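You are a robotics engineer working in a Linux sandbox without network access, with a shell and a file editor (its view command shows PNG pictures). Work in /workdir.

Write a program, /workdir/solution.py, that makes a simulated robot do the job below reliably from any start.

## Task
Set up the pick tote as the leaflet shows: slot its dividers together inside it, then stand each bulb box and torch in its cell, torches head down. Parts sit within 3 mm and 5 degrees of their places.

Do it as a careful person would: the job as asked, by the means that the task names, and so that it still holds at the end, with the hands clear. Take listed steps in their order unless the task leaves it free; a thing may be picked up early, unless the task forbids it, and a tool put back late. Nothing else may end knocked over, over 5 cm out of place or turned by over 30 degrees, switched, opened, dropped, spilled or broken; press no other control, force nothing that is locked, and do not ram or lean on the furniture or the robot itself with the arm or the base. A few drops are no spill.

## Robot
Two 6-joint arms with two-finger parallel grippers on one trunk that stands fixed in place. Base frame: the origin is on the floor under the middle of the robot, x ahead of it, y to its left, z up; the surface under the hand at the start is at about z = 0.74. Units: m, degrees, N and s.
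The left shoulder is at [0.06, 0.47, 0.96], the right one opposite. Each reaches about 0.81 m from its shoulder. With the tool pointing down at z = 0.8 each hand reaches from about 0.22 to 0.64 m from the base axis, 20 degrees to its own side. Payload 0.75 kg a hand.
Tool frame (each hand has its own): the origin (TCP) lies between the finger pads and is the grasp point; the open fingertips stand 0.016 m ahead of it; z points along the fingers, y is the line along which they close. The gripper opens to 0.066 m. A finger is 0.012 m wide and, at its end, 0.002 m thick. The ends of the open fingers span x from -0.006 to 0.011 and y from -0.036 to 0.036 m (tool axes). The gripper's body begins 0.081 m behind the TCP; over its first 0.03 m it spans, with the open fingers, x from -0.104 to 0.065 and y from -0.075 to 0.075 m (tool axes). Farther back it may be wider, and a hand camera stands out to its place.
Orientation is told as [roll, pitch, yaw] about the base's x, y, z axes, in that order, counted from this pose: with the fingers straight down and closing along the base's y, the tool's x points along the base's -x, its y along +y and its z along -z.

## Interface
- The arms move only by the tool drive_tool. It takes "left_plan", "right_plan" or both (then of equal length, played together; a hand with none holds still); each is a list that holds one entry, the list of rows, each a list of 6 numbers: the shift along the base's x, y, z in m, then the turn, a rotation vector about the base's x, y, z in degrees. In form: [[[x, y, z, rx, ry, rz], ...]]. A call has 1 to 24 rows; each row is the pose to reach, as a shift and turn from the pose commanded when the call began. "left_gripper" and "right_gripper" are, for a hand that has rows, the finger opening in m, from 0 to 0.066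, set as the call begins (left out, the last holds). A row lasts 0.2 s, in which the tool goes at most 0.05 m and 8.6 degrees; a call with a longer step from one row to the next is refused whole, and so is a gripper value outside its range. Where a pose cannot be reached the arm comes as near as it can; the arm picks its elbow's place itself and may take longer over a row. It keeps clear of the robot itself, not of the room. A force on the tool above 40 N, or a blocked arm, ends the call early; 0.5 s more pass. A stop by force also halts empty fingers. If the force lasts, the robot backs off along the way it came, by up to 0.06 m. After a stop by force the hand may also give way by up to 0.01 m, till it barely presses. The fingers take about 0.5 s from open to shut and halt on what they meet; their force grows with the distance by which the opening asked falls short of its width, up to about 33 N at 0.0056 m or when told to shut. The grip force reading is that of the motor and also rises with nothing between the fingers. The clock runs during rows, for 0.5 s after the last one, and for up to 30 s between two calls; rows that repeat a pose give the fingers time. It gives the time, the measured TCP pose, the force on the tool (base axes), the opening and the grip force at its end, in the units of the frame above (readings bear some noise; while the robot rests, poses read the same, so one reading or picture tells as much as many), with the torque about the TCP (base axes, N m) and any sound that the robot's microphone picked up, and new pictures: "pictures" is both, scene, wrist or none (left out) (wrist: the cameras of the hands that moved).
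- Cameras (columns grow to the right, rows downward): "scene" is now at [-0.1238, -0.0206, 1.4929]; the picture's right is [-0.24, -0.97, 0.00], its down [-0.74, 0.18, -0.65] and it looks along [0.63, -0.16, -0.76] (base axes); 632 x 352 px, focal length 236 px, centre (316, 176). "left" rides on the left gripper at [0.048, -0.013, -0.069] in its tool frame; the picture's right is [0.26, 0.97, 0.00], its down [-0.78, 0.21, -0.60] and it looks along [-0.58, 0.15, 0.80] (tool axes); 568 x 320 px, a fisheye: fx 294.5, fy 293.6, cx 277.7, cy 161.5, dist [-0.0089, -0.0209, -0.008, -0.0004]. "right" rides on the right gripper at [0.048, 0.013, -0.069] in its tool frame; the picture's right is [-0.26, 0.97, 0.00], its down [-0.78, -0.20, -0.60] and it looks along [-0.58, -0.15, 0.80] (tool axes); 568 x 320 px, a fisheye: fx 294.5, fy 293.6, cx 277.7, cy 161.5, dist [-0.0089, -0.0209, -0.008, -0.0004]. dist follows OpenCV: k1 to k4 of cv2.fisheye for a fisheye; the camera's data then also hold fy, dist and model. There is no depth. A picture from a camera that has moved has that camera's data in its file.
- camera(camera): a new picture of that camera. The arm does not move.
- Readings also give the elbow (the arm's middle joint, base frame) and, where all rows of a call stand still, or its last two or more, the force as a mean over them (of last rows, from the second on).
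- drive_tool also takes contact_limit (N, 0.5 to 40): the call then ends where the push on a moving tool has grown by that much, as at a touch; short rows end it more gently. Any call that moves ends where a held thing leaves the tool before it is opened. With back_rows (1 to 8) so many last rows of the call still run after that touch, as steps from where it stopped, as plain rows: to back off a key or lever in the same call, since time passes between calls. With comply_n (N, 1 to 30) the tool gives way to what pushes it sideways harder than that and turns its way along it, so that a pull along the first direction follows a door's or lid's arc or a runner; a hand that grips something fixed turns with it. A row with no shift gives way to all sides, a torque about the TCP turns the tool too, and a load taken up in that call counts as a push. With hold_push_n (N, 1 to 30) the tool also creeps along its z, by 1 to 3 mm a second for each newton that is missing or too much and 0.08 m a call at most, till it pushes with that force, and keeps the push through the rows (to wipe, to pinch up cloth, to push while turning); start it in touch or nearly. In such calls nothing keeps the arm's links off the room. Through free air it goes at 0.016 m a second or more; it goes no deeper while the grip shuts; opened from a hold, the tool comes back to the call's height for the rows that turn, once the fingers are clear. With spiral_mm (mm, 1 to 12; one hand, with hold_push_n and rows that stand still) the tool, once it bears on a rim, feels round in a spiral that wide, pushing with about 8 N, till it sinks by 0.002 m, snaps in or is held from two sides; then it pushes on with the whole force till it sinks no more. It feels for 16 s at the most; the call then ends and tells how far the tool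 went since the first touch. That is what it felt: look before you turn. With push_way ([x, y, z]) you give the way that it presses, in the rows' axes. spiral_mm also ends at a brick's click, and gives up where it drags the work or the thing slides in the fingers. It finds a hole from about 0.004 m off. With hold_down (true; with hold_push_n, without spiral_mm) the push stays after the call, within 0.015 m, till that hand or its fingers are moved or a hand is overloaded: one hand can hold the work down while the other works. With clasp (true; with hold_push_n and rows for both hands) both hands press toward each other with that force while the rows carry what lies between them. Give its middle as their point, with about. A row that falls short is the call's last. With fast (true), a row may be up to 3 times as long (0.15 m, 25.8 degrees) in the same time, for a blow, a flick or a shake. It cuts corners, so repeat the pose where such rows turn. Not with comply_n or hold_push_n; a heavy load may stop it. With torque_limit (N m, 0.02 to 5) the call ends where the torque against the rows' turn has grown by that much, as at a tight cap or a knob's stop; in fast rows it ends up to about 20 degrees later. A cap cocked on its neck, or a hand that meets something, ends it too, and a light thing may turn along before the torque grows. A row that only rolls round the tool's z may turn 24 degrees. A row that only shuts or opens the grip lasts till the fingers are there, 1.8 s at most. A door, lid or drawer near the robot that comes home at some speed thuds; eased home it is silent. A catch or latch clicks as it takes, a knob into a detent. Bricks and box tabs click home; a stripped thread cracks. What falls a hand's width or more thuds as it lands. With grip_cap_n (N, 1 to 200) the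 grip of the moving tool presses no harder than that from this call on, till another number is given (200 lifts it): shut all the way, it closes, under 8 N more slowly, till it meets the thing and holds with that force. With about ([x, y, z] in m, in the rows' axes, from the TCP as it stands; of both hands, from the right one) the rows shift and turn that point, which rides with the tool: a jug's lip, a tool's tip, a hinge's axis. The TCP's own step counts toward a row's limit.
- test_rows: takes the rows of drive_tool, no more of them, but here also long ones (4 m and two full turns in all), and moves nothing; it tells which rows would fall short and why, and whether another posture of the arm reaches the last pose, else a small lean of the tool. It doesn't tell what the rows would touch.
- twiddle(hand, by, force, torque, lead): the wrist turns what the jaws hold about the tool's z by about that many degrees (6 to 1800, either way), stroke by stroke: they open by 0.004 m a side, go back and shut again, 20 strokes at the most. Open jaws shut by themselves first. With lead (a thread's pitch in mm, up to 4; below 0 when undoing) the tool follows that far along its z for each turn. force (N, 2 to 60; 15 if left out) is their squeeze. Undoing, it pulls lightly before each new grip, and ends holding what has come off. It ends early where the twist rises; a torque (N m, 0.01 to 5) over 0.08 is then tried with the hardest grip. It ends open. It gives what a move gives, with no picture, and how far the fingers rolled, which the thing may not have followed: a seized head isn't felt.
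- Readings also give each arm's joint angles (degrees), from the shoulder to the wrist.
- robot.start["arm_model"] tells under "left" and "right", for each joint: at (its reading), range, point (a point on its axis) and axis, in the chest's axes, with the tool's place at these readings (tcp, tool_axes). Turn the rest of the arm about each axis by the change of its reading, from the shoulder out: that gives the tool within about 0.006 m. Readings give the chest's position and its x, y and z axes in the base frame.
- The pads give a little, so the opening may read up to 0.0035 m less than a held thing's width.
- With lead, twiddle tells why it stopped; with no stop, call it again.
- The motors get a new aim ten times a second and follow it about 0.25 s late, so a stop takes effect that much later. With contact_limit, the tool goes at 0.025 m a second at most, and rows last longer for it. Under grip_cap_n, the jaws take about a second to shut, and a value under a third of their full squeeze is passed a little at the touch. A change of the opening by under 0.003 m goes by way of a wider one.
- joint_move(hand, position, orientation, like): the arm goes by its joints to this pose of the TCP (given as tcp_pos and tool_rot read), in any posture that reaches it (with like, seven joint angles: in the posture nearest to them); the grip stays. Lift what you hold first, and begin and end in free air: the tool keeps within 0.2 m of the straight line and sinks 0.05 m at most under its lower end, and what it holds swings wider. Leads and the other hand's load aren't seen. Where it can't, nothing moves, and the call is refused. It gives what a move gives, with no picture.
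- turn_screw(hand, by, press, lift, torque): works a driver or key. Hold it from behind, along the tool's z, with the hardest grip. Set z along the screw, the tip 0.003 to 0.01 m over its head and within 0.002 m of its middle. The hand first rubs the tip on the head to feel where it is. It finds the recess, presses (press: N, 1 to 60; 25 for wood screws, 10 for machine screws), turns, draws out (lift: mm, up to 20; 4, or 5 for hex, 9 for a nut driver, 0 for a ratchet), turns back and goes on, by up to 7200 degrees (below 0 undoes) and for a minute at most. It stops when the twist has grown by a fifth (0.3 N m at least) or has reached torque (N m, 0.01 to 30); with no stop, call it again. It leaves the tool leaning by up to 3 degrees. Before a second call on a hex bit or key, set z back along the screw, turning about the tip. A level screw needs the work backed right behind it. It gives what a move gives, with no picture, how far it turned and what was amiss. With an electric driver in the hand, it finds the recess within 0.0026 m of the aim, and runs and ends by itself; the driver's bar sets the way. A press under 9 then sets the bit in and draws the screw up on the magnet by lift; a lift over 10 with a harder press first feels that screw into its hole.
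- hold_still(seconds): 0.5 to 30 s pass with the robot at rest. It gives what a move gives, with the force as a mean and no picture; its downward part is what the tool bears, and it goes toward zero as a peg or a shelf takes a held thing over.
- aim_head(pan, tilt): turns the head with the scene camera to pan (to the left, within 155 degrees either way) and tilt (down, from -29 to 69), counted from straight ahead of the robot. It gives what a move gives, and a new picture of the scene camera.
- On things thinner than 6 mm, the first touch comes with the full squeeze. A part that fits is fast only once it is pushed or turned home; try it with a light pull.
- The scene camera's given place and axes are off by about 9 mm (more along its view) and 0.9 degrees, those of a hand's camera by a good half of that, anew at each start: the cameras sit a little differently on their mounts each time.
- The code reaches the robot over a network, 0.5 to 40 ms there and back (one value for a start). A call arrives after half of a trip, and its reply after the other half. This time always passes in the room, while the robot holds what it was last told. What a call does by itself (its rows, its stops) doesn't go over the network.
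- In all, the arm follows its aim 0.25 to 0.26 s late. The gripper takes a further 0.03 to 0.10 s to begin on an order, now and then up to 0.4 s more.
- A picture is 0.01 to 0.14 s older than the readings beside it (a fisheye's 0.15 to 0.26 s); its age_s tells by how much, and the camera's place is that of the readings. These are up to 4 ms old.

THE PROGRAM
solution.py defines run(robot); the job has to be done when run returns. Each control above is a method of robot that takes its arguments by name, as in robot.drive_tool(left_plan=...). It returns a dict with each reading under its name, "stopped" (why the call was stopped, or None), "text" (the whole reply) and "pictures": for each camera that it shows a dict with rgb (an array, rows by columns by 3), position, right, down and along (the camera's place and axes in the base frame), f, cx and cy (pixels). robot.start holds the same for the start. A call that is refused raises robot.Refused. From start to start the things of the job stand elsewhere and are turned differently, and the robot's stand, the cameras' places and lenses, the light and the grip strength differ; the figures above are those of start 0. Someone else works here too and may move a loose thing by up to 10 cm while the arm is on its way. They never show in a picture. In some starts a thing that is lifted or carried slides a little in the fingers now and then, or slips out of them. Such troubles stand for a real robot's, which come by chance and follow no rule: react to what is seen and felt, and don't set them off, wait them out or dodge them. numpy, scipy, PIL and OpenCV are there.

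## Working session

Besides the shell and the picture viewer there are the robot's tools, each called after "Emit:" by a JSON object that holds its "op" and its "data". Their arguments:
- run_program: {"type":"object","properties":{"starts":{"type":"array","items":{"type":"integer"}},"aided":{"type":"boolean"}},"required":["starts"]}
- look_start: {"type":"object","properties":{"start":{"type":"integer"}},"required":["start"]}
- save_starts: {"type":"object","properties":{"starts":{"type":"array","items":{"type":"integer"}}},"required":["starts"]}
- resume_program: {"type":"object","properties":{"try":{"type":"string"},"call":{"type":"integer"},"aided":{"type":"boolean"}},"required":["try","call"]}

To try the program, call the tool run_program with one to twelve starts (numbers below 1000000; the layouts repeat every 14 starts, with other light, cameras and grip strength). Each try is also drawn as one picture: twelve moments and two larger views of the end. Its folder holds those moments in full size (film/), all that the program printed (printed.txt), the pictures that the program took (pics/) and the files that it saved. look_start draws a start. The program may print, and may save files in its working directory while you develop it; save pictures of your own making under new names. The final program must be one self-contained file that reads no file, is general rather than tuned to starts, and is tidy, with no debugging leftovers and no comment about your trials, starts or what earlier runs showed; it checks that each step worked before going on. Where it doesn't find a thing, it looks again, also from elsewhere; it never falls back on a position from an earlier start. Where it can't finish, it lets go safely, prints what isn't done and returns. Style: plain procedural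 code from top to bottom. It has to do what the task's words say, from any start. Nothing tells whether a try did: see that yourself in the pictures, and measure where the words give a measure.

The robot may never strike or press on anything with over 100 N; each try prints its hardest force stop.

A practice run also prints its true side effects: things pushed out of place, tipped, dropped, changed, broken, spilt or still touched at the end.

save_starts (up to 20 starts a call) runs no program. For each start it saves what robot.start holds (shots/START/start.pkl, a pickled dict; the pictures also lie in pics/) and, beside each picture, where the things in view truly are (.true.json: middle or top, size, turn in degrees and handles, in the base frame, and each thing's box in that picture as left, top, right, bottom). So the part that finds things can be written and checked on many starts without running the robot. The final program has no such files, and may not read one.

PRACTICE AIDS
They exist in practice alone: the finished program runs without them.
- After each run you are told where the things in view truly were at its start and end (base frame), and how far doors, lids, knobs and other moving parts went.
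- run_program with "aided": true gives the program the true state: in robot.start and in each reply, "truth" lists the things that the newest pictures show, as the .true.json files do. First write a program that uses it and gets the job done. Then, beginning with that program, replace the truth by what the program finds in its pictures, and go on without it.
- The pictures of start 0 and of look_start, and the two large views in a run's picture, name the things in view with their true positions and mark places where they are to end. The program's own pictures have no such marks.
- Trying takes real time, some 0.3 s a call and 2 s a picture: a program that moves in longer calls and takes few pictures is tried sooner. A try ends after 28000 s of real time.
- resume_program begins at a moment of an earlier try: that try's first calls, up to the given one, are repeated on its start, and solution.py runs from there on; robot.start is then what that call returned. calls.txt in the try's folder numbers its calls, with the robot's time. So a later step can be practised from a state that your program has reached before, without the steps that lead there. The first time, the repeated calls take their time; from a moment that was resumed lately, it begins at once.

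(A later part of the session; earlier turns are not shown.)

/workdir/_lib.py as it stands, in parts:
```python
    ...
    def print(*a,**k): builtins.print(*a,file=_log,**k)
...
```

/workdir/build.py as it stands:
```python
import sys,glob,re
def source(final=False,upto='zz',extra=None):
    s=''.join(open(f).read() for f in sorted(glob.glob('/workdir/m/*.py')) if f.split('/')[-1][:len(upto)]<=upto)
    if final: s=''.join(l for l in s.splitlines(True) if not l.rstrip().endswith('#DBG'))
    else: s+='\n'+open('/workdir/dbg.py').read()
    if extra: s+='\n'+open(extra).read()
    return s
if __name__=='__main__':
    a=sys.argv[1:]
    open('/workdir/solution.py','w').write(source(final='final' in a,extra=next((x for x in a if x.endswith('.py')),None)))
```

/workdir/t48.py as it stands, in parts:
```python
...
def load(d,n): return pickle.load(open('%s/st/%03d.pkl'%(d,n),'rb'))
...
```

```bash
cd /workdir && export OMP_NUM_THREADS=1 && cat > t52.py <<'EOF'
import sys,glob,pickle,numpy as np
# t52.py rundirs : things that appear at a new place (truth) without having been gripped or pinched near there
for d in sys.argv[1:]:
    grips=set(); n=0; plans={}; p=''
    for l in open(d+'/dbg.txt'):
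        if l.startswith('PLAN'): p=l.strip()[5:60]
        if l.startswith('  look'): n=int(l.split()[1]); plans[n]=p
        if l.startswith('   pinched'): grips.add(n+1)
    known={}
    for f in sorted(glob.glob(d+'/st/*.pkl')):
        s=pickle.load(open(f,'rb')); n=int(f[-7:-4]); load=s['things'][s['load'][0]] if s['load'] else None
        for t in s['view'].get('truth') or []:
            c=np.array(t['centre']); old=known.setdefault(t['name'],[])
            held=load is not None and np.linalg.norm(load['pose'][:3,3]+load['pose'][:3,2]*0.04-c)<0.04
            cnt={'candle bulb box':2,'red pocket torch':2,'green pocket torch':2,'short divider':3,'folded teal t-shirt':9}.get(t['name'],1)
            new=all(np.linalg.norm(c-o)>0.012 for o,_ in old)
            if new and not held and len([1 for o,h in old if not h])>=cnt and not any(h and np.linalg.norm(c-o)<0.02 for o,h in old) and n not in grips:
                print(d[5:],n,t['name'],c,t['tilt'],'|',plans.get(n))
            if new: old.append((c,held))
EOF
python3 t52.py runs/019_start* runs/018_start* runs/016_start* runs/017_start* 2>&1 | cut -c1-170 | head -50
```

```text
019_start42 4 long divider [ 0.469 -0.079  0.939] 1 | long divider [ 0.35 -0.1   0.75] lean 0 right cost 0.0 
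019_start42 6 long divider [ 0.469 -0.08   0.834] 0 | long divider [ 0.35 -0.1   0.75] lean 0 right cost 0.0 
019_start42 10 long divider [ 0.468 -0.081  0.818] 0 | long divider [ 0.35 -0.1   0.75] lean 0 right cost 0.0 
019_start42 12 long divider [ 0.468 -0.08   0.783] 0 | long divider [ 0.35 -0.1   0.75] lean 0 right cost 0.0 
019_start42 18 short divider [ 0.344 -0.082  0.935] 0 | short divider [0.47 0.11 0.75] lean 0 left cost 1.9 til
019_start42 20 short divider [ 0.344 -0.081  0.831] 0 | short divider [0.47 0.11 0.75] lean 0 left cost 1.9 til
019_start42 22 short divider [ 0.344 -0.08   0.815] 0 | short divider [0.47 0.11 0.75] lean 0 left cost 1.9 til
019_start42 24 short divider [ 0.342 -0.079  0.777] 0 | short divider [0.47 0.11 0.75] lean 0 left cost 1.9 til
019_start42 30 short divider [ 0.468 -0.078  0.939] 0 | short divider [0.39 0.11 0.75] lean 0 right cost 1.2 ti
019_start42 32 short divider [ 0.467 -0.078  0.834] 1 | short divider [0.39 0.11 0.75] lean 0 right cost 1.2 ti
019_start42 34 short divider [ 0.468 -0.079  0.82 ] 1 | short divider [0.39 0.11 0.75] lean 0 right cost 1.2 ti
019_start42 36 short divider [ 0.468 -0.08   0.782] 1 | short divider [0.39 0.11 0.75] lean 0 right cost 1.2 ti
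019_start42 42 short divider [ 0.467 -0.024  0.939] 0 | short divider [0.54 0.11 0.75] lean 0 left cost 0.7 til
019_start42 44 short divider [ 0.469 -0.022  0.831] 0 | short divider [0.54 0.11 0.75] lean 0 left cost 0.7 til
019_start42 46 short divider [ 0.468 -0.022  0.819] 0 | short divider [0.54 0.11 0.75] lean 0 left cost 0.7 til
019_start42 48 short divider [ 0.468 -0.022  0.782] 1 | short divider [0.54 0.11 0.75] lean 0 left cost 0.7 til
019_start42 54 short divider [ 0.469 -0.137  0.938] 0 | short divider [ 0.35 -0.1   0.75] lean 0 right cost 0.0
019_start42 56 short divider [ 0.468 -0.137  0.835] 0 | short divider [ 0.35 -0.1   0.75] lean 0 right cost 0.0
019_start42 58 short divider [ 0.468 -0.137  0.818] 0 | short divider [ 0.35 -0.1   0.75] lean 0 right cost 0.0
019_start42 60 short divider [ 0.467 -0.137  0.782] 0 | short divider [ 0.35 -0.1   0.75] lean 0 right cost 0.0
019_start43 4 long divider [ 0.419 -0.08   0.939] 0 | long divider [ 0.29 -0.08  0.75] lean 0 right cost 0.0 
019_start43 6 long divider [ 0.417 -0.081  0.832] 0 | long divider [ 0.29 -0.08  0.75] lean 0 right cost 0.0 
019_start43 8 long divider [ 0.418 -0.081  0.819] 0 | long divider [ 0.29 -0.08  0.75] lean 0 right cost 0.0 
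019_start43 10 long divider [ 0.418 -0.081  0.779] 0 | long divider [ 0.29 -0.08  0.75] lean 0 right cost 0.0 
019_start43 16 short divider [ 0.417 -0.138  0.938] 0 | short divider [0.4  0.13 0.75] lean 0 right cost 1.3 ti
019_start43 18 short divider [ 0.419 -0.138  0.834] 0 | short divider [0.4  0.13 0.75] lean 0 right cost 1.3 ti
019_start43 20 short divider [ 0.419 -0.137  0.819] 0 | short divider [0.4  0.13 0.75] lean 0 right cost 1.3 ti
019_start43 22 short divider [ 0.418 -0.137  0.782] 0 | short divider [0.4  0.13 0.75] lean 0 right cost 1.3 ti
019_start43 28 short divider [ 0.42  -0.082  0.938] 1 | short divider [0.33 0.13 0.75] lean 0 right cost 0.3 ti
019_start43 30 short divider [ 0.419 -0.081  0.834] 0 | short divider [0.33 0.13 0.75] lean 0 right cost 0.3 ti
019_start43 32 short divider [ 0.419 -0.08   0.82 ] 0 | short divider [0.33 0.13 0.75] lean 0 right cost 0.3 ti
019_start43 34 short divider [ 0.419 -0.08   0.781] 0 | short divider [0.33 0.13 0.75] lean 0 right cost 0.3 ti
019_start43 40 short divider [ 0.419 -0.026  0.941] 0 | short divider [0.48 0.13 0.75] lean 0 left cost 0.3 til
019_start43 42 short divider [ 0.419 -0.024  0.836] 1 | short divider [0.48 0.13 0.75] lean 0 left cost 0.3 til
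019_start43 44 short divider [ 0.419 -0.023  0.817] 0 | short divider [0.48 0.13 0.75] lean 0 left cost 0.3 til
019_start43 46 short divider [ 0.419 -0.023  0.782] 0 | short divider [0.48 0.13 0.75] lean 0 left cost 0.3 til
019_start44 4 long divider [0.469 0.018 0.939] 0 | long divider [0.34 0.03 0.75] lean 0 left cost 0.1 tilt
019_start44 6 long divider [0.468 0.019 0.834] 0 | long divider [0.34 0.03 0.75] lean 0 left cost 0.1 tilt
019_start44 8 long divider [0.468 0.019 0.818] 0 | long divider [0.34 0.03 0.75] lean 0 left cost 0.1 tilt
019_start44 10 long divider [0.468 0.02  0.781] 0 | long divider [0.34 0.03 0.75] lean 0 left cost 0.1 tilt
019_start44 16 short divider [ 0.468 -0.04   0.938] 0 | short divider [0.53 0.23 0.75] lean 0 left cost 0.9 til
019_start44 18 short divider [ 0.468 -0.036  0.833] 0 | short divider [0.53 0.23 0.75] lean 0 left cost 0.9 til
019_start44 20 short divider [ 0.468 -0.037  0.817] 0 | short divider [0.53 0.23 0.75] lean 0 left cost 0.9 til
019_start44 22 short divider [ 0.468 -0.037  0.783] 0 | short divider [0.53 0.23 0.75] lean 0 left cost 0.9 til
019_start44 28 short divider [0.47  0.019 0.94 ] 1 | short divider [0.46 0.23 0.75] lean 0 left cost 0.1 til
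019_start44 30 short divider [0.468 0.02  0.834] 0 | short divider [0.46 0.23 0.75] lean 0 left cost 0.1 til
019_start44 32 short divider [0.468 0.02  0.817] 1 | short divider [0.46 0.23 0.75] lean 0 left cost 0.1 til
019_start44 34 short divider [0.467 0.02  0.781] 1 | short divider [0.46 0.23 0.75] lean 0 left cost 0.1 til
019_start44 40 short divider [0.468 0.077 0.939] 0 | short divider [0.38 0.23 0.75] lean 0 left cost 0.0 til
019_start44 42 short divider [0.468 0.077 0.834] 0 | short divider [0.38 0.23 0.75] lean 0 left cost 0.0 til
```

```bash
cd /workdir && export OMP_NUM_THREADS=1 && sed -i "s/and n not in grips:/and n not in grips and not ('divider' in t['name'] and c[2]>0.7755):/" t52.py && python3 t52.py runs/019_start* runs/018_start* runs/016_start* runs/017_start* 2>&1 | cut -c1-140 | head -36
```

```text
019_start48 54 candle bulb box [0.686 0.111 0.761] 90 | blue bulb box [0.61 0.18 0.76] lean 89 left cost 4.4 ti
019_start48 97 candle bulb box [0.504 0.591 0.021] 90 | blue bulb box [0.64 0.1  0.76] lean 90 left cost 7.7 ti
019_start50 22 short divider [ 0.342 -0.027  0.775] 0 | short divider [0.54 0.18 0.75] lean 0 left cost 1.8 til
019_start51 24 short divider [ 0.293 -0.13   0.775] 0 | short divider [0.47 0.06 0.75] lean 0 left cost 2.0 til
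018_start34 109 red pocket torch [ 0.693 -0.519  0.917] 95 | red torch [ 0.61 -0.52  0.76] lean 94 right cost 3.8 ti
016_start17 71 candle bulb box [ 0.492 -0.018  0.863] 30 | blue bulb box [ 0.49 -0.23  0.75] lean 0 right cost 0.8
016_start17 77 pick tote [ 0.468 -0.042  0.777] 0 | blue bulb box [ 0.49 -0.23  0.75] lean 0 right cost 0.8
016_start17 81 oven bulb box [ 0.495 -0.086  0.805] 17 | blue bulb box [ 0.49 -0.23  0.75] lean 0 right cost 0.8
016_start17 83 fridge bulb box [ 0.498 -0.145  0.8  ] 0 | blue bulb box [ 0.49 -0.23  0.75] lean 0 right cost 0.8
016_start17 84 pick tote [ 0.467 -0.057  0.777] 0 | blue bulb box [ 0.49 -0.23  0.75] lean 0 right cost 0.8
016_start17 89 candle bulb box [0.313 0.043 0.77 ] 90 | blue bulb box [ 0.49 -0.23  0.75] lean 0 right cost 0.8
016_start24 67 green pocket torch [ 0.69  -0.349  0.921] 95 | green torch [ 0.61 -0.34  0.76] lean 94 right cost 3.9 
```

```bash
cd /workdir && cp -r m m_019 2>/dev/null; python3 build.py && OMP_NUM_THREADS=1 python3 t10.py 20 | cut -c1-250; du -sh runs; df -h /workdir | tail -1
```

```text
20 50s whR 2.0 32>32 | DRAG blue left [0.   0.15 0.  ] 12.5 tilt 38 | blL 4.8 36>36(lie) | orL 1.9 11>11(st) | blR 1.7 36>54 | reR 3.8 20>20(lie)
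8.5G	runs
/dev/vda        252G   10G   72G  13% /
```

Emit:
{"op": "run_program", "data": {"starts": [46,49,62,68,59,61,65,66,56,58,64,76], "aided": true}}

```text
start 46: the program ran to its end; ended at 1167 s after 674 calls; force stops 0; side effects: none; picture: runs/020_start46/film.png
truly, at the start (base frame, m): long divider middle [0.343, -0.03, 0.774], turned -90.0 degrees; short divider middle [0.383, 0.175, 0.774], turned -90.0 degrees; short divider middle [0.458, 0.175, 0.774], turned -90.0 degrees; short divider middle [0.533, 0.175, 0.774], turned -90.0 degrees; candle bulb box middle [0.538, -0.381, 0.796], turned -173.0 degrees; candle bulb box middle [0.396, 0.291, 0.796], turned -23.0 degrees; oven bulb box middle [0.635, 0.069, 0.761], turned 136.0 degrees; fridge bulb box middle [0.556, -0.311, 0.796], turned 76.0 degrees; red pocket torch middle [0.634, -0.155, 0.796], turned 178.0 degrees; green pocket torch middle [0.58, -0.035, 0.805], turned 75.0 degrees; green pocket torch middle [0.434, -0.49, 0.796], turned -85.0 degrees; red pocket torch middle [0.469, -0.355, 0.805], turned 16.0 degrees; pick tote middle [0.466, -0.03, 0.777], turned -90.0 degrees; tote kit board middle [0.443, -0.03, 0.751], turned -90.0 degrees; shipping label middle [0.543, 0.515, 0.815], turned -90.0 degrees; label feeder middle [0.569, 0.515, 0.777], turned -90.0 degrees
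truly, at the end (base frame, m): long divider middle [0.469, -0.03, 0.778], turned -90.0 degrees; short divider middle [0.469, 0.027, 0.778], turned 0.0 degrees; short divider middle [0.469, -0.087, 0.778], turned 180.0 degrees; short divider middle [0.468, -0.03, 0.778], turned 0.0 degrees; candle bulb box middle [0.497, -0.002, 0.8], turned -180.0 degrees; candle bulb box middle [0.497, 0.055, 0.8], turned -179.0 degrees; oven bulb box middle [0.497, -0.058, 0.8], turned -89.0 degrees; fridge bulb box middle [0.497, -0.115, 0.8], turned 90.0 degrees; red pocket torch middle [0.44, 0.054, 0.809], turned -176.0 degrees; green pocket torch middle [0.44, -0.003, 0.809], turned 81.0 degrees; green pocket torch middle [0.439, -0.06, 0.809], turned -58.0 degrees; red pocket torch middle [0.441, -0.117, 0.809], turned -134.0 degrees; shipping label middle [0.543, 0.515, 0.815], turned -90.0 degrees; label feeder middle [0.569, 0.515, 0.777], turned -90.0 degrees

start 49: the program ran to its end; ended at 1447 s after 815 calls; force stops 0; side effects: none; picture: runs/020_start49/film.png
truly, at the start (base frame, m): long divider middle [0.293, -0.13, 0.774], turned -90.0 degrees; short divider middle [0.333, 0.075, 0.774], turned -90.0 degrees; short divider middle [0.408, 0.075, 0.774], turned -90.0 degrees; short divider middle [0.483, 0.075, 0.774], turned -90.0 degrees; candle bulb box middle [0.59, -0.179, 0.761], turned -97.0 degrees; candle bulb box middle [0.303, 0.24, 0.796], turned -101.0 degrees; oven bulb box middle [0.395, 0.356, 0.761], turned -16.0 degrees; fridge bulb box middle [0.293, -0.427, 0.796], turned -23.0 degrees; red pocket torch middle [0.509, -0.624, 0.757], turned -5.0 degrees; green pocket torch middle [0.604, -0.127, 0.772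], turned -77.0 degrees; green pocket torch middle [0.326, -0.343, 0.805], turned 69.0 degrees; red pocket torch middle [0.589, -0.469, 0.796], turned -37.0 degrees; pick tote middle [0.415, -0.13, 0.777], turned -90.0 degrees; tote kit board middle [0.393, -0.13, 0.751], turned -90.0 degrees; shipping label middle [0.493, 0.415, 0.815], turned -90.0 degrees; label feeder middle [0.519, 0.415, 0.777], turned -90.0 degrees
truly, at the end (base frame, m): long divider middle [0.419, -0.129, 0.778], turned -90.0 degrees; short divider middle [0.418, -0.072, 0.778], turned -180.0 degrees; short divider middle [0.419, -0.128, 0.778], turned -180.0 degrees; short divider middle [0.419, -0.186, 0.778], turned 0.0 degrees; candle bulb box middle [0.445, -0.1, 0.8], turned -89.0 degrees; candle bulb box middle [0.447, -0.042, 0.8], turned -90.0 degrees; oven bulb box middle [0.447, -0.156, 0.8], turned -90.0 degrees; fridge bulb box middle [0.447, -0.214, 0.8], turned 0.0 degrees; red pocket torch middle [0.39, -0.215, 0.809], turned 169.0 degrees; green pocket torch middle [0.39, -0.158, 0.809], turned -82.0 degrees; green pocket torch middle [0.39, -0.1, 0.809], turned -4.0 degrees; red pocket torch middle [0.39, -0.044, 0.809], turned 19.0 degrees; shipping label middle [0.493, 0.415, 0.815], turned -90.0 degrees; label feeder middle [0.519, 0.415, 0.777], turned -90.0 degrees

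start 62: the program ran to its end; ended at 1226 s after 688 calls; force stops 0; side effects: none; picture: runs/020_start62/film.png
truly, at the start (base frame, m): long divider middle [0.343, -0.18, 0.774], turned -90.0 degrees; short divider middle [0.383, 0.025, 0.774], turned -90.0 degrees; short divider middle [0.458, 0.025, 0.774], turned -90.0 degrees; short divider middle [0.533, 0.025, 0.774], turned -90.0 degrees; candle bulb box middle [0.311, -0.358, 0.796], turned 59.0 degrees; candle bulb box middle [0.648, 0.054, 0.761], turned 117.0 degrees; oven bulb box middle [0.39, 0.176, 0.796], turned -67.0 degrees; fridge bulb box middle [0.43, -0.631, 0.787], turned -27.0 degrees; red pocket torch middle [0.51, -0.555, 0.805], turned -112.0 degrees; green pocket torch middle [0.575, -0.262, 0.805], turned -11.0 degrees; green pocket torch middle [0.531, -0.465, 0.805], turned 136.0 degrees; red pocket torch middle [0.692, -0.522, 0.757], turned 80.0 degrees; pick tote middle [0.465, -0.18, 0.777], turned -90.0 degrees; tote kit board middle [0.443, -0.18, 0.751], turned -90.0 degrees; shipping label middle [0.543, 0.365, 0.815], turned -90.0 degrees; label feeder middle [0.569, 0.365, 0.777], turned -90.0 degrees
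truly, at the end (base frame, m): long divider middle [0.468, -0.18, 0.778], turned -90.0 degrees; short divider middle [0.469, -0.122, 0.778], turned -180.0 degrees; short divider middle [0.469, -0.237, 0.778], turned -180.0 degrees; short divider middle [0.468, -0.18, 0.778], turned 180.0 degrees; candle bulb box middle [0.496, -0.15, 0.8], turned -90.0 degrees; candle bulb box middle [0.497, -0.094, 0.8], turned 90.0 degrees; oven bulb box middle [0.498, -0.208, 0.8], turned -90.0 degrees; fridge bulb box middle [0.496, -0.265, 0.8], turned 0.0 degrees; red pocket torch middle [0.44, -0.265, 0.809], turned -176.0 degrees; green pocket torch middle [0.44, -0.208, 0.809], turned 102.0 degrees; green pocket torch middle [0.44, -0.152, 0.809], turned 106.0 degrees; red pocket torch middle [0.44, -0.093, 0.809], turned 123.0 degrees; shipping label middle [0.543, 0.365, 0.815], turned -90.0 degrees

start 68: the program ran to its end; ended at 1230 s after 745 calls; force stops 0; side effects: none; picture: runs/020_start68/film.png
truly, at the start (base frame, m): long divider middle [0.393, 0.07, 0.774], turned -90.0 degrees; short divider middle [0.433, 0.275, 0.774], turned -90.0 degrees; short divider middle [0.508, 0.275, 0.774], turned -90.0 degrees; short divider middle [0.583, 0.275, 0.774], turned -90.0 degrees; candle bulb box middle [0.633, -0.087, 0.796], turned 99.0 degrees; candle bulb box middle [0.583, 0.372, 0.796], turned -1.0 degrees; oven bulb box middle [0.67, 0.17, 0.787], turned 3.0 degrees; fridge bulb box middle [0.674, 0.032, 0.791], turned -59.0 degrees; red pocket torch middle [0.5, -0.236, 0.805], turned 108.0 degrees; green pocket torch middle [0.371, -0.101, 0.805], turned 103.0 degrees; green pocket torch middle [0.619, -0.196, 0.805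], turned -101.0 degrees; red pocket torch middle [0.431, -0.437, 0.757], turned 171.0 degrees; pick tote middle [0.515, 0.07, 0.777], turned -90.0 degrees; tote kit board middle [0.493, 0.07, 0.751], turned -90.0 degrees
truly, at the end (base frame, m): long divider middle [0.518, 0.07, 0.778], turned -90.0 degrees; short divider middle [0.518, 0.013, 0.778], turned 0.0 degrees; short divider middle [0.518, 0.127, 0.778], turned 0.0 degrees; short divider middle [0.517, 0.071, 0.778], turned 0.0 degrees; candle bulb box middle [0.546, 0.098, 0.8], turned 90.0 degrees; candle bulb box middle [0.546, 0.155, 0.8], turned 0.0 degrees; oven bulb box middle [0.545, 0.042, 0.8], turned -90.0 degrees; fridge bulb box middle [0.546, -0.015, 0.8], turned -180.0 degrees; red pocket torch middle [0.489, 0.156, 0.809], turned 95.0 degrees; green pocket torch middle [0.489, 0.099, 0.809], turned 108.0 degrees; green pocket torch middle [0.489, 0.041, 0.809], turned -83.0 degrees; red pocket torch middle [0.49, -0.015, 0.809], turned 43.0 degrees; shipping label middle [0.593, 0.615, 0.815], turned -90.0 degrees

start 59: the program ran to its end; ended at 1198 s after 688 calls; force stops 0; side effects: none; picture: runs/020_start59/film.png
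truly, at the start (base frame, m): long divider middle [0.343, -0.03, 0.774], turned -90.0 degrees; short divider middle [0.383, 0.175, 0.774], turned -90.0 degrees; short divider middle [0.458, 0.175, 0.774], turned -90.0 degrees; short divider middle [0.533, 0.175, 0.774], turned -90.0 degrees; candle bulb box middle [0.49, -0.247, 0.796], turned -95.0 degrees; candle bulb box middle [0.63, 0.101, 0.787], turned 147.0 degrees; oven bulb box middle [0.507, 0.331, 0.796], turned 50.0 degrees; fridge bulb box middle [0.635, -0.13, 0.767], turned 85.0 degrees; red pocket torch middle [0.38, -0.304, 0.805], turned -121.0 degrees; green pocket torch middle [0.697, -0.33, 0.757], turned 83.0 degrees; green pocket torch middle [0.404, -0.396, 0.805], turned -59.0 degrees; red pocket torch middle [0.476, -0.524, 0.757], turned -178.0 degrees; pick tote middle [0.465, -0.03, 0.777], turned -90.0 degrees; tote kit board middle [0.443, -0.03, 0.751], turned -90.0 degrees
truly, at the end (base frame, m): long divider middle [0.468, -0.029, 0.778], turned -90.0 degrees; short divider middle [0.468, -0.029, 0.778], turned 0.0 degrees; short divider middle [0.468, 0.028, 0.778], turned 0.0 degrees; short divider middle [0.468, -0.086, 0.778], turned 180.0 degrees; candle bulb box middle [0.496, 0.0, 0.8], turned -90.0 degrees; candle bulb box middle [0.496, 0.058, 0.8], turned 91.0 degrees; oven bulb box middle [0.497, -0.057, 0.8], turned -90.0 degrees; fridge bulb box middle [0.496, -0.113, 0.8], turned -180.0 degrees; red pocket torch middle [0.44, -0.115, 0.809], turned 45.0 degrees; green pocket torch middle [0.44, -0.001, 0.809], turned 147.0 degrees; green pocket torch middle [0.441, -0.058, 0.809], turned -120.0 degrees; red pocket torch middle [0.44, 0.057, 0.809], turned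 -73.0 degrees; shipping label middle [0.543, 0.515, 0.815], turned -90.0 degrees; label feeder middle [0.569, 0.515, 0.777], turned -90.0 degrees

start 61: the program ran to its end; ended at 1005 s after 582 calls; force stops 0; side effects: none; picture: runs/020_start61/film.png
truly, at the start (base frame, m): long divider middle [0.293, -0.13, 0.774], turned -90.0 degrees; short divider middle [0.333, 0.075, 0.774], turned -90.0 degrees; short divider middle [0.408, 0.075, 0.774], turned -90.0 degrees; short divider middle [0.483, 0.075, 0.774], turned -90.0 degrees; candle bulb box middle [0.456, -0.308, 0.796], turned -179.0 degrees; candle bulb box middle [0.432, 0.195, 0.796], turned 35.0 degrees; oven bulb box middle [0.587, 0.198, 0.787], turned 105.0 degrees; fridge bulb box middle [0.358, -0.602, 0.761], turned -116.0 degrees; red pocket torch middle [0.298, -0.382, 0.805], turned -48.0 degrees; green pocket torch middle [0.536, -0.188, 0.805], turned 81.0 degrees; green pocket torch middle [0.4, -0.473, 0.805], turned -171.0 degrees; red pocket torch middle [0.282, -0.634, 0.758], turned -179.0 degrees; pick tote middle [0.415, -0.13, 0.777], turned -90.0 degrees; tote kit board middle [0.393, -0.13, 0.751], turned -90.0 degrees; shipping label middle [0.493, 0.415, 0.815], turned -90.0 degrees; tote leaflet middle [0.723, -0.177, 0.873], turned -104.0 degrees
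truly, at the end (base frame, m): long divider middle [0.418, -0.129, 0.778], turned -90.0 degrees; short divider middle [0.419, -0.072, 0.778], turned 180.0 degrees; short divider middle [0.419, -0.129, 0.778], turned 180.0 degrees; short divider middle [0.418, -0.186, 0.778], turned 180.0 degrees; candle bulb box middle [0.448, -0.101, 0.8], turned 90.0 degrees; candle bulb box middle [0.447, -0.044, 0.8], turned 90.0 degrees; oven bulb box middle [0.448, -0.158, 0.8], turned 90.0 degrees; fridge bulb box middle [0.447, -0.215, 0.8], turned -179.0 degrees; red pocket torch middle [0.39, -0.214, 0.809], turned -74.0 degrees; green pocket torch middle [0.39, -0.158, 0.809], turned 163.0 degrees; green pocket torch middle [0.39, -0.101, 0.809], turned 99.0 degrees; red pocket torch middle [0.39, -0.044, 0.809], turned -135.0 degrees; shipping label middle [0.493, 0.415, 0.815], turned -90.0 degrees; label feeder middle [0.519, 0.415, 0.777], turned -90.0 degrees

start 65: the program ran to its end; ended at 1227 s after 718 calls; force stops 0; side effects: none; picture: runs/020_start65/film.png
truly, at the start (base frame, m): long divider middle [0.293, -0.13, 0.774], turned -90.0 degrees; short divider middle [0.333, 0.075, 0.774], turned -90.0 degrees; short divider middle [0.408, 0.075, 0.774], turned -90.0 degrees; short divider middle [0.483, 0.075, 0.774], turned -90.0 degrees; candle bulb box middle [0.6, -0.556, 0.761], turned 145.0 degrees; candle bulb box middle [0.29, 0.142, 0.796], turned -74.0 degrees; oven bulb box middle [0.384, 0.187, 0.796], turned 178.0 degrees; fridge bulb box middle [0.626, -0.444, 0.761], turned -15.0 degrees; red pocket torch middle [0.401, -0.357, 0.805], turned 91.0 degrees; green pocket torch middle [0.566, -0.193, 0.796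], turned 39.0 degrees; green pocket torch middle [0.277, -0.474, 0.805], turned -130.0 degrees; red pocket torch middle [0.576, -0.352, 0.796], turned -66.0 degrees; pick tote middle [0.415, -0.13, 0.777], turned -90.0 degrees; tote kit board middle [0.393, -0.13, 0.751], turned -90.0 degrees; shipping label middle [0.493, 0.415, 0.815], turned -90.0 degrees; label feeder middle [0.519, 0.415, 0.777], turned -90.0 degrees
truly, at the end (base frame, m): long divider middle [0.419, -0.129, 0.778], turned -90.0 degrees; short divider middle [0.418, -0.072, 0.778], turned -180.0 degrees; short divider middle [0.419, -0.13, 0.778], turned -180.0 degrees; short divider middle [0.419, -0.186, 0.778], turned -180.0 degrees; candle bulb box middle [0.447, -0.102, 0.8], turned -180.0 degrees; candle bulb box middle [0.447, -0.045, 0.8], turned -1.0 degrees; oven bulb box middle [0.447, -0.158, 0.8], turned -90.0 degrees; fridge bulb box middle [0.448, -0.214, 0.8], turned -180.0 degrees; red pocket torch middle [0.389, -0.045, 0.809], turned 5.0 degrees; green pocket torch middle [0.39, -0.101, 0.809], turned 160.0 degrees; green pocket torch middle [0.389, -0.158, 0.809], turned -17.0 degrees; red pocket torch middle [0.39, -0.215, 0.809], turned -3.0 degrees; shipping label middle [0.493, 0.415, 0.815], turned -90.0 degrees; label feeder middle [0.519, 0.415, 0.777], turned -90.0 degrees

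start 66: the program ran to its end; ended at 1032 s after 588 calls; force stops 0; side effects: none; picture: runs/020_start66/film.png
truly, at the start (base frame, m): long divider middle [0.343, 0.02, 0.774], turned -90.0 degrees; short divider middle [0.383, 0.225, 0.774], turned -90.0 degrees; short divider middle [0.458, 0.225, 0.774], turned -90.0 degrees; short divider middle [0.533, 0.225, 0.774], turned -90.0 degrees; candle bulb box middle [0.575, 0.096, 0.796], turned 60.0 degrees; candle bulb box middle [0.308, 0.182, 0.796], turned -4.0 degrees; oven bulb box middle [0.324, 0.31, 0.796], turned 150.0 degrees; fridge bulb box middle [0.422, -0.149, 0.796], turned 177.0 degrees; red pocket torch middle [0.353, -0.239, 0.805], turned -30.0 degrees; green pocket torch middle [0.626, -0.079, 0.796], turned -88.0 degrees; green pocket torch middle [0.69, -0.347, 0.757], turned 85.0 degrees; red pocket torch middle [0.497, -0.169, 0.805], turned 8.0 degrees; pick tote middle [0.465, 0.02, 0.777], turned -90.0 degrees; tote kit board middle [0.443, 0.02, 0.751], turned -90.0 degrees
truly, at the end (base frame, m): long divider middle [0.468, 0.02, 0.778], turned -90.0 degrees; short divider middle [0.468, 0.077, 0.778], turned 0.0 degrees; short divider middle [0.468, 0.02, 0.778], turned 0.0 degrees; short divider middle [0.468, -0.037, 0.778], turned 0.0 degrees; candle bulb box middle [0.497, 0.049, 0.8], turned 0.0 degrees; candle bulb box middle [0.497, 0.105, 0.8], turned -180.0 degrees; oven bulb box middle [0.496, -0.008, 0.8], turned 180.0 degrees; fridge bulb box middle [0.496, -0.066, 0.8], turned 180.0 degrees; red pocket torch middle [0.439, -0.066, 0.809], turned 115.0 degrees; green pocket torch middle [0.441, 0.047, 0.809], turned -113.0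 degrees; green pocket torch middle [0.44, -0.009, 0.809], turned 120.0 degrees; red pocket torch middle [0.439, 0.107, 0.809], turned 81.0 degrees; shipping label middle [0.543, 0.565, 0.815], turned -90.0 degrees

start 56: the program ran to its end; ended at 1156 s after 683 calls; force stops 0; side effects: none; picture: runs/020_start56/film.png
truly, at the start (base frame, m): long divider middle [0.343, -0.08, 0.774], turned -90.0 degrees; short divider middle [0.383, 0.125, 0.774], turned -90.0 degrees; short divider middle [0.458, 0.125, 0.774], turned -90.0 degrees; short divider middle [0.533, 0.125, 0.774], turned -90.0 degrees; candle bulb box middle [0.379, -0.261, 0.796], turned 159.0 degrees; candle bulb box middle [0.32, 0.166, 0.796], turned -107.0 degrees; oven bulb box middle [0.385, 0.263, 0.796], turned -165.0 degrees; fridge bulb box middle [0.618, -0.317, 0.792], turned -123.0 degrees; red pocket torch middle [0.491, -0.394, 0.805], turned 166.0 degrees; green pocket torch middle [0.455, -0.326, 0.805], turned -179.0 degrees; green pocket torch middle [0.397, -0.579, 0.757], turned 155.0 degrees; red pocket torch middle [0.569, -0.191, 0.805], turned -176.0 degrees; pick tote middle [0.465, -0.08, 0.777], turned -90.0 degrees; tote kit board middle [0.443, -0.08, 0.751], turned -90.0 degrees
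truly, at the end (base frame, m): long divider middle [0.468, -0.078, 0.778], turned -90.0 degrees; short divider middle [0.468, -0.077, 0.778], turned 180.0 degrees; short divider middle [0.469, -0.134, 0.778], turned 180.0 degrees; short divider middle [0.468, -0.021, 0.778], turned 0.0 degrees; candle bulb box middle [0.497, -0.049, 0.8], turned -180.0 degrees; candle bulb box middle [0.497, 0.008, 0.8], turned 180.0 degrees; oven bulb box middle [0.496, -0.107, 0.8], turned -90.0 degrees; fridge bulb box middle [0.496, -0.163, 0.8], turned -90.0 degrees; red pocket torch middle [0.439, -0.163, 0.809], turned -163.0 degrees; green pocket torch middle [0.441, -0.106, 0.809], turned -88.0 degrees; green pocket torch middle [0.44, -0.049, 0.809], turned -24.0 degrees; red pocket torch middle [0.438, 0.008, 0.809], turned 147.0 degrees; shipping label middle [0.543, 0.465, 0.815], turned -90.0 degrees; label feeder middle [0.569, 0.465, 0.777], turned -90.0 degrees

start 58: the program ran to its end; ended at 1084 s after 594 calls; force stops 0; side effects: none; picture: runs/020_start58/film.png
truly, at the start (base frame, m): long divider middle [0.343, 0.02, 0.774], turned -90.0 degrees; short divider middle [0.383, 0.225, 0.774], turned -90.0 degrees; short divider middle [0.458, 0.225, 0.774], turned -90.0 degrees; short divider middle [0.533, 0.225, 0.774], turned -90.0 degrees; candle bulb box middle [0.464, -0.467, 0.761], turned 98.0 degrees; candle bulb box middle [0.466, 0.491, 0.761], turned -50.0 degrees; oven bulb box middle [0.324, 0.314, 0.796], turned 2.0 degrees; fridge bulb box middle [0.453, -0.284, 0.796], turned 155.0 degrees; red pocket torch middle [0.303, -0.279, 0.805], turned 180.0 degrees; green pocket torch middle [0.383, -0.292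, 0.805], turned -21.0 degrees; green pocket torch middle [0.617, -0.266, 0.796], turned 102.0 degrees; red pocket torch middle [0.626, -0.123, 0.796], turned 93.0 degrees; pick tote middle [0.465, 0.02, 0.777], turned -90.0 degrees; tote kit board middle [0.443, 0.02, 0.751], turned -90.0 degrees
truly, at the end (base frame, m): long divider middle [0.468, 0.019, 0.778], turned -90.0 degrees; short divider middle [0.468, 0.076, 0.778], turned 0.0 degrees; short divider middle [0.469, 0.019, 0.778], turned 0.0 degrees; short divider middle [0.468, -0.038, 0.778], turned 0.0 degrees; candle bulb box middle [0.496, 0.104, 0.8], turned 1.0 degrees; candle bulb box middle [0.497, 0.047, 0.8], turned 0.0 degrees; oven bulb box middle [0.496, -0.01, 0.8], turned -180.0 degrees; fridge bulb box middle [0.496, -0.067, 0.8], turned 90.0 degrees; red pocket torch middle [0.441, -0.066, 0.809], turned 72.0 degrees; green pocket torch middle [0.44, 0.047, 0.809], turned -118.0 degrees; green pocket torch middle [0.441, -0.011, 0.809], turned 75.0 degrees; red pocket torch middle [0.44, 0.105, 0.809], turned 107.0 degrees; shipping label middle [0.543, 0.565, 0.815], turned -90.0 degrees; label feeder middle [0.569, 0.565, 0.777], turned -90.0 degrees

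start 64: the program ran to its end; ended at 1096 s after 629 calls; force stops 0; side effects: none; picture: runs/020_start64/film.png
truly, at the start (base frame, m): long divider middle [0.343, -0.03, 0.774], turned -90.0 degrees; short divider middle [0.383, 0.175, 0.774], turned -90.0 degrees; short divider middle [0.458, 0.175, 0.774], turned -90.0 degrees; short divider middle [0.533, 0.175, 0.774], turned -90.0 degrees; candle bulb box middle [0.337, -0.36, 0.796], turned -5.0 degrees; candle bulb box middle [0.618, 0.333, 0.792], turned 32.0 degrees; oven bulb box middle [0.522, 0.339, 0.796], turned -167.0 degrees; fridge bulb box middle [0.432, -0.197, 0.796], turned 17.0 degrees; red pocket torch middle [0.579, -0.11, 0.805], turned -56.0 degrees; green pocket torch middle [0.617, -0.206, 0.796], turned -36.0 degrees; green pocket torch middle [0.528, -0.215, 0.805], turned 14.0 degrees; red pocket torch middle [0.689, -0.395, 0.757], turned 96.0 degrees; folded teal t-shirt middle [0.47, -0.902, 0.771], turned -89.0 degrees; folded teal t-shirt middle [0.473, -0.898, 0.75], turned -91.0 degrees; pick tote middle [0.465, -0.03, 0.777], turned -90.0 degrees; tote kit board middle [0.443, -0.03, 0.751], turned -90.0 degrees
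truly, at the end (base frame, m): long divider middle [0.468, -0.03, 0.778], turned -90.0 degrees; short divider middle [0.468, -0.029, 0.778], turned 0.0 degrees; short divider middle [0.468, 0.027, 0.778], turned 0.0 degrees; short divider middle [0.467, -0.086, 0.778], turned 180.0 degrees; candle bulb box middle [0.497, -0.001, 0.8], turned 0.0 degrees; candle bulb box middle [0.496, 0.056, 0.8], turned -91.0 degrees; oven bulb box middle [0.496, -0.058, 0.8], turned 89.0 degrees; fridge bulb box middle [0.496, -0.115, 0.8], turned -1.0 degrees; red pocket torch middle [0.438, -0.115, 0.809], turned -121.0 degrees; green pocket torch middle [0.44, -0.002, 0.809], turned -61.0 degrees; green pocket torch middle [0.439, -0.058, 0.809], turned -27.0 degrees; red pocket torch middle [0.439, 0.057, 0.809], turned 67.0 degrees; shipping label middle [0.543, 0.515, 0.815], turned -90.0 degrees; label feeder middle [0.569, 0.515, 0.777], turned -90.0 degrees

start 76: the program ran to its end; ended at 1192 s after 680 calls; force stops 0; side effects: none; picture: runs/020_start76/film.png
truly, at the start (base frame, m): long divider middle [0.343, -0.18, 0.774], turned -90.0 degrees; short divider middle [0.383, 0.025, 0.774], turned -90.0 degrees; short divider middle [0.458, 0.025, 0.774], turned -90.0 degrees; short divider middle [0.533, 0.025, 0.774], turned -90.0 degrees; candle bulb box middle [0.311, -0.358, 0.796], turned 59.0 degrees; candle bulb box middle [0.648, 0.054, 0.761], turned 117.0 degrees; oven bulb box middle [0.39, 0.176, 0.796], turned -67.0 degrees; fridge bulb box middle [0.43, -0.631, 0.787], turned -27.0 degrees; red pocket torch middle [0.51, -0.555, 0.805], turned -112.0 degrees; green pocket torch middle [0.575, -0.262, 0.805],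 turned -11.0 degrees; green pocket torch middle [0.531, -0.465, 0.805], turned 136.0 degrees; red pocket torch middle [0.692, -0.522, 0.757], turned 80.0 degrees; pick tote middle [0.465, -0.18, 0.777], turned -90.0 degrees; tote kit board middle [0.443, -0.18, 0.751], turned -90.0 degrees; shipping label middle [0.543, 0.365, 0.815], turned -90.0 degrees
truly, at the end (base frame, m): long divider middle [0.467, -0.181, 0.778], turned -90.0 degrees; short divider middle [0.466, -0.181, 0.778], turned -180.0 degrees; short divider middle [0.466, -0.238, 0.778], turned -180.0 degrees; short divider middle [0.467, -0.123, 0.778], turned -180.0 degrees; candle bulb box middle [0.495, -0.152, 0.8], turned 90.0 degrees; candle bulb box middle [0.495, -0.095, 0.8], turned 90.0 degrees; oven bulb box middle [0.494, -0.209, 0.8], turned 1.0 degrees; fridge bulb box middle [0.495, -0.266, 0.8], turned -89.0 degrees; red pocket torch middle [0.438, -0.267, 0.809], turned -172.0 degrees; green pocket torch middle [0.44, -0.209, 0.809], turned 97.0 degrees; green pocket torch middle [0.438, -0.153, 0.809], turned 128.0 degrees; red pocket torch middle [0.438, -0.095, 0.809], turned 78.0 degrees; shipping label middle [0.543, 0.365, 0.815], turned -90.0 degrees
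```

```bash
cd /workdir && export OMP_NUM_THREADS=1 && python3 t40.py runs/020_start* 2>&1 | cut -c1-200; for d in runs/020_start*; do echo $d $(grep -c ^PLAN $d/dbg.txt) $(grep "^The \|^Not\|STOP\|put:" $d/dbg.txt | cut -c1-90 | sort | uniq -c | tr -s ' ' | tr '\n' ';'); done; grep -h "^CHECK" runs/020_start*/dbg.txt | awk '{print $NF}' | sort -n | tail -8 | tr '\n' ' '; python3 t43.py runs/020_start* | cut -c1-170; python3 t52.py runs/020_start* | cut -c1-150
```

```text
020_start46 138 green right tilt 11 true [-1.3 -1.5] 2.0  0 est 1.8 down [array([ 1.5, -0. ]), array([-0.4, -0.7])] [ 0.1  0.  -0.1  0.1]
020_start49 95 blue right tilt 41 true [-2.4  0.9] 2.5 -89.0 0 est 1.5 down [array([-0.7,  0.6])] [0.7 0.  0.1 0. ]
020_start49 103 blue left tilt 36 true [-2.   0.2] 2.0 -90.0 0 est 2.3 down [array([-1. , -0.5])] [ 0.9 -0.2  0.1 -0.1]
020_start49 119 purple right tilt 0 true [1.5 1.5] 2.1 1.0 0 est 2.2 down [array([1.1, 0.4])] [ 0.6  0.1 -0.4  0.2]
020_start56 117 red right tilt 21 true [1.8 2.5] 3.1  0 est 2.6 down [array([1.9, 1.2]), array([0.8, 0.9])] [ 1.5  0.5 -0.5 -0.1]
020_start56 127 red left tilt 24 true [-2.1  0.3] 2.1  0 est 2.0 down [array([ 0.3, -3.1]), array([ 0.7, -0.3])] [ 0.3 -0.2 -0.1  0.2]
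020_start59 102 blue left tilt 35 true [-1.3  1.5] 2.0 91.0 0 est 1.9 down [array([-0. ,  0.6])] [ 0.3 -0.1 -0.2 -0. ]
020_start59 126 green right tilt 48 true [0.7 2.5] 2.6  0 est 2.9 down [array([0.8, 2.1]), array([0.6, 0.9])] [ 1.5  0.2 -0.3  0.2]
020_start62 102 purple right tilt 0 true [ 1.7 -0.5] 1.8 0.0 0 est 2.0 down [array([1.3, 0.3])] [ 0.   0.4 -0.3 -0.1]
020_start65 90 purple right tilt 55 true [ 2.8 -0.4] 2.8 180.0 0 est 1.7 down [array([1. , 1.1]), array([ 1., -1.])] [ 0.3 -0.2 -0.2 -0.2]
020_start66 108 red right tilt 36 true [-1.3  1.5] 2.0  0 est 1.6 down [array([0.3, 1.9]), array([-1.3,  1. ])] [0.4 0.6 0.2 0. ]
020_start68 56 purple left tilt 56 true [-1.3  1.5] 2.0 -92.0 0 est 3.6 down [array([-0.2,  0.5])] [ 0.6  0.   0.1 -0.1]
020_start68 124 green right tilt 36 true [-3.2 -2.4] 4.0  0 est 3.6 down [array([0.6, 2.6]), array([-0.9, -0.2])] [0.1 0.3 0.  0.1]
020_start68 140 green left tilt 24 true [-1.4  2.5] 2.8  0 est 2.8 down [array([-1.4,  0.5]), array([-1. ,  0.9])] [-0.3  0.2  0.3 -0.1]
105 true rms 1.310105477068598 est rms 1.1916063587803292
runs/020_start46 15 1 STOP left stopped in row 12 (left hand): the held thing left the tool; the commanded po; 1 The orange bulb box: it slipped out.; 1 The tote is set up.;
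runs/020_start49 20 1 STOP right stopped in row 1 (right hand): the held thing left the tool; the commanded p; 1 STOP right stopped in row 10 (right hand): the held thing left the tool; the commanded ; 1 put: it slipped out; 1 The blue bulb box: it is off the middle of its place.; 2 The green torch: it slipped out.; 1 The purple bulb box: it is off the middle of its place.; 1 The tote is set up.;
runs/020_start56 15 1 The red torch: it is off the middle of its place.; 1 The tote is set up.;
runs/020_start58 13 1 The tote is set up.;
runs/020_start59 16 1 The green torch: it is off the middle of its place.; 1 The tote is set up.;
runs/020_start61 13 1 The tote is set up.;
runs/020_start62 17 1 The purple bulb box: it is off the middle of its place.; 1 The tote is set up.;
runs/020_start64 14 1 The tote is set up.;
runs/020_start65 16 1 The tote is set up.;
runs/020_start66 13 1 The tote is set up.;
runs/020_start68 17 2 The green torch: it is off the middle of its place.; 1 The purple bulb box: it is off the middle of its place.; 1 The tote is set up.;
runs/020_start76 17 1 The blue bulb box: it is not where it was.; 1 The tote is set up.;
0.53 0.53 0.55 0.57 0.60 0.66 0.79 0.86 020_start46 67 oven bulb box [0.621 0.2   0.766] 86 | orange bulb box [0.6  0.11 0.76] lean 90 left cost 4.5 
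020_start49 137 green pocket torch [ 0.461 -0.431  0.767] 95 | green torch [ 0.56 -0.11  0.76] lean 74 right cost 3.9 
020_start76 54 candle bulb box [0.687 0.188 0.761] 90 | blue bulb box [0.64 0.13 0.76] lean 89 left cost 4.8 ti
020_start76 60 candle bulb box [0.453 0.138 0.928] 90 | blue bulb box [0.68 0.18 0.76] lean 88 left cost 5.4 ti
020_start76 61 candle bulb box [0.454 0.138 0.826] 90 | blue bulb box [0.68 0.18 0.76] lean 88 left cost 5.4 ti
020_start76 62 candle bulb box [0.453 0.137 0.809] 90 | blue bulb box [0.68 0.18 0.76] lean 88 left cost 5.4 ti
```

View /workdir/runs/020_start76/film.png

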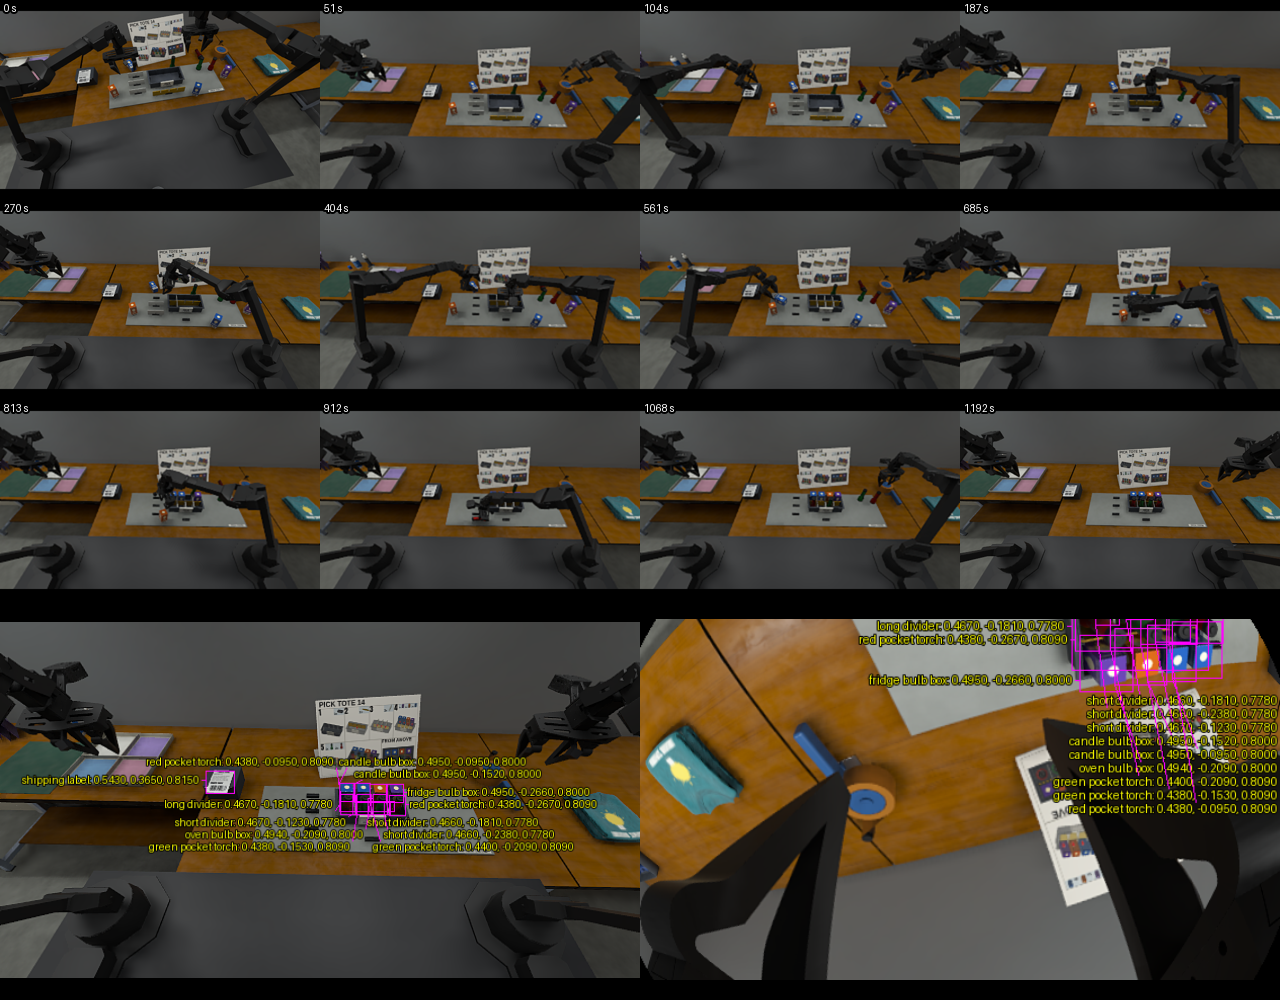

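```bash
cd /workdir && for s in 46 49; do grep -n -B14 -A3 "STOP" runs/020_start$s/dbg.txt | grep -v "settle\|anchor\|tote \|track " | cut -c1-420; echo; done; grep -n "^PLAN green" runs/020_start49/dbg.txt | cut -c1-150; grep -n "^CHECK.*0\.[789]" runs/020_start*/dbg.txt
```

```text
440-PLAN orange bulb box [0.6  0.11 0.76] lean 90 left cost 4.5 tilt 35 slant -0.00 None
443-  look 65 left t=525 [ -30.   36.   70.  -19.   40. -150.] w 0.0660
448-  look 66 left t=529 [ -29.   45.   75.  -27.   28. -140.] w 0.0619
453-   gripped 0.0408 32.8 [ 1.2 -0.9  2.7 -0.4 -0.4  0.3]
454:   STOP left stopped in row 12 (left hand): the held thing left the tool; the commanded pose is now the measured one [ -30.77   40.79   53.66  -14.83   48.07 -156.98] [ -30.76   43.2    54.63  -15.18   47.88 -156.09] eft joints allow a turn about the tool's z of: [330.0, -20.0]
455-chest position: [-0.0001, -0.0001, 0.9601]
456-chest axes: [[1.0, 0.0, 0.0], [0.0, 1.0, 0.0], [0.0, 0.0, 1.0]]
457-head pan, tilt: [0.0, 47.9]

885-  look 129 right t=1004 [34. 45. 67. -7. 46. 34.] w 0.0450
895-   gripped 0.0261 22.4 [ 0.3  0.7  1.   0.2 -0.1  0. ]
896:   STOP right stopped in row 1 (right hand): the held thing left the tool; the commanded pose is now the measured one [33.2  44.86 40.47 -5.69 68.67 29.64] [33.45 53.62 56.41 -7.65 47.07 33.29] 
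897-right joints allow a turn about the tool's z of: [140.0, -200.0]
898-chest position: [0.0001, 0.0001, 0.96]
899-chest axes: [[1.0, 0.0, 0.0], [0.0, 1.0, 0.0], [0.0, 0.0, 1.0]]
--
995-      swings [0.7  0.46 0.53 0.44 0.54 0.34 0.4  0.33 0.53]
998-  look 136 right t=1075 [  1.  14.  96.  10.  73. -96.] w 0.0259
1005:   STOP right stopped in row 10 (right hand): the held thing left the tool; the commanded pose is now the measured one [   0.65   23.28  103.7    12.45   56.36 -100.04] [  0.91  22.25 103.2   11.84  59.67 -99.11] s allow a turn about the tool's z of: [270.0, -70.0]
1006-chest position: [0.0001, 0.0001, 0.96]
1007-chest axes: [[1.0, 0.0, 0.0], [0.0, 1.0, 0.0], [0.0, 0.0, 1.0]]
1008-head pan, tilt: [0.1, 48.0]

876:PLAN green torch [ 0.56 -0.12  0.76] lean 77 right cost 3.8 tilt 26 slant 0.15 None
919:PLAN green torch [ 0.56 -0.11  0.76] lean 74 right cost 3.9 tilt 32 slant 0.29 None
1295:PLAN green torch [ 0.47 -0.48  0.77] lean 94 right cost 1.1 tilt 46 slant -0.02 None
1418:PLAN green torch [ 0.33 -0.33  0.75] lean 0 right cost 0.0 tilt 0 slant 0.00 None
runs/020_start56/dbg.txt:1283:CHECK red torch False misfit 0.79
runs/020_start65/dbg.txt:1133:CHECK purple bulb box False misfit 0.86
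```

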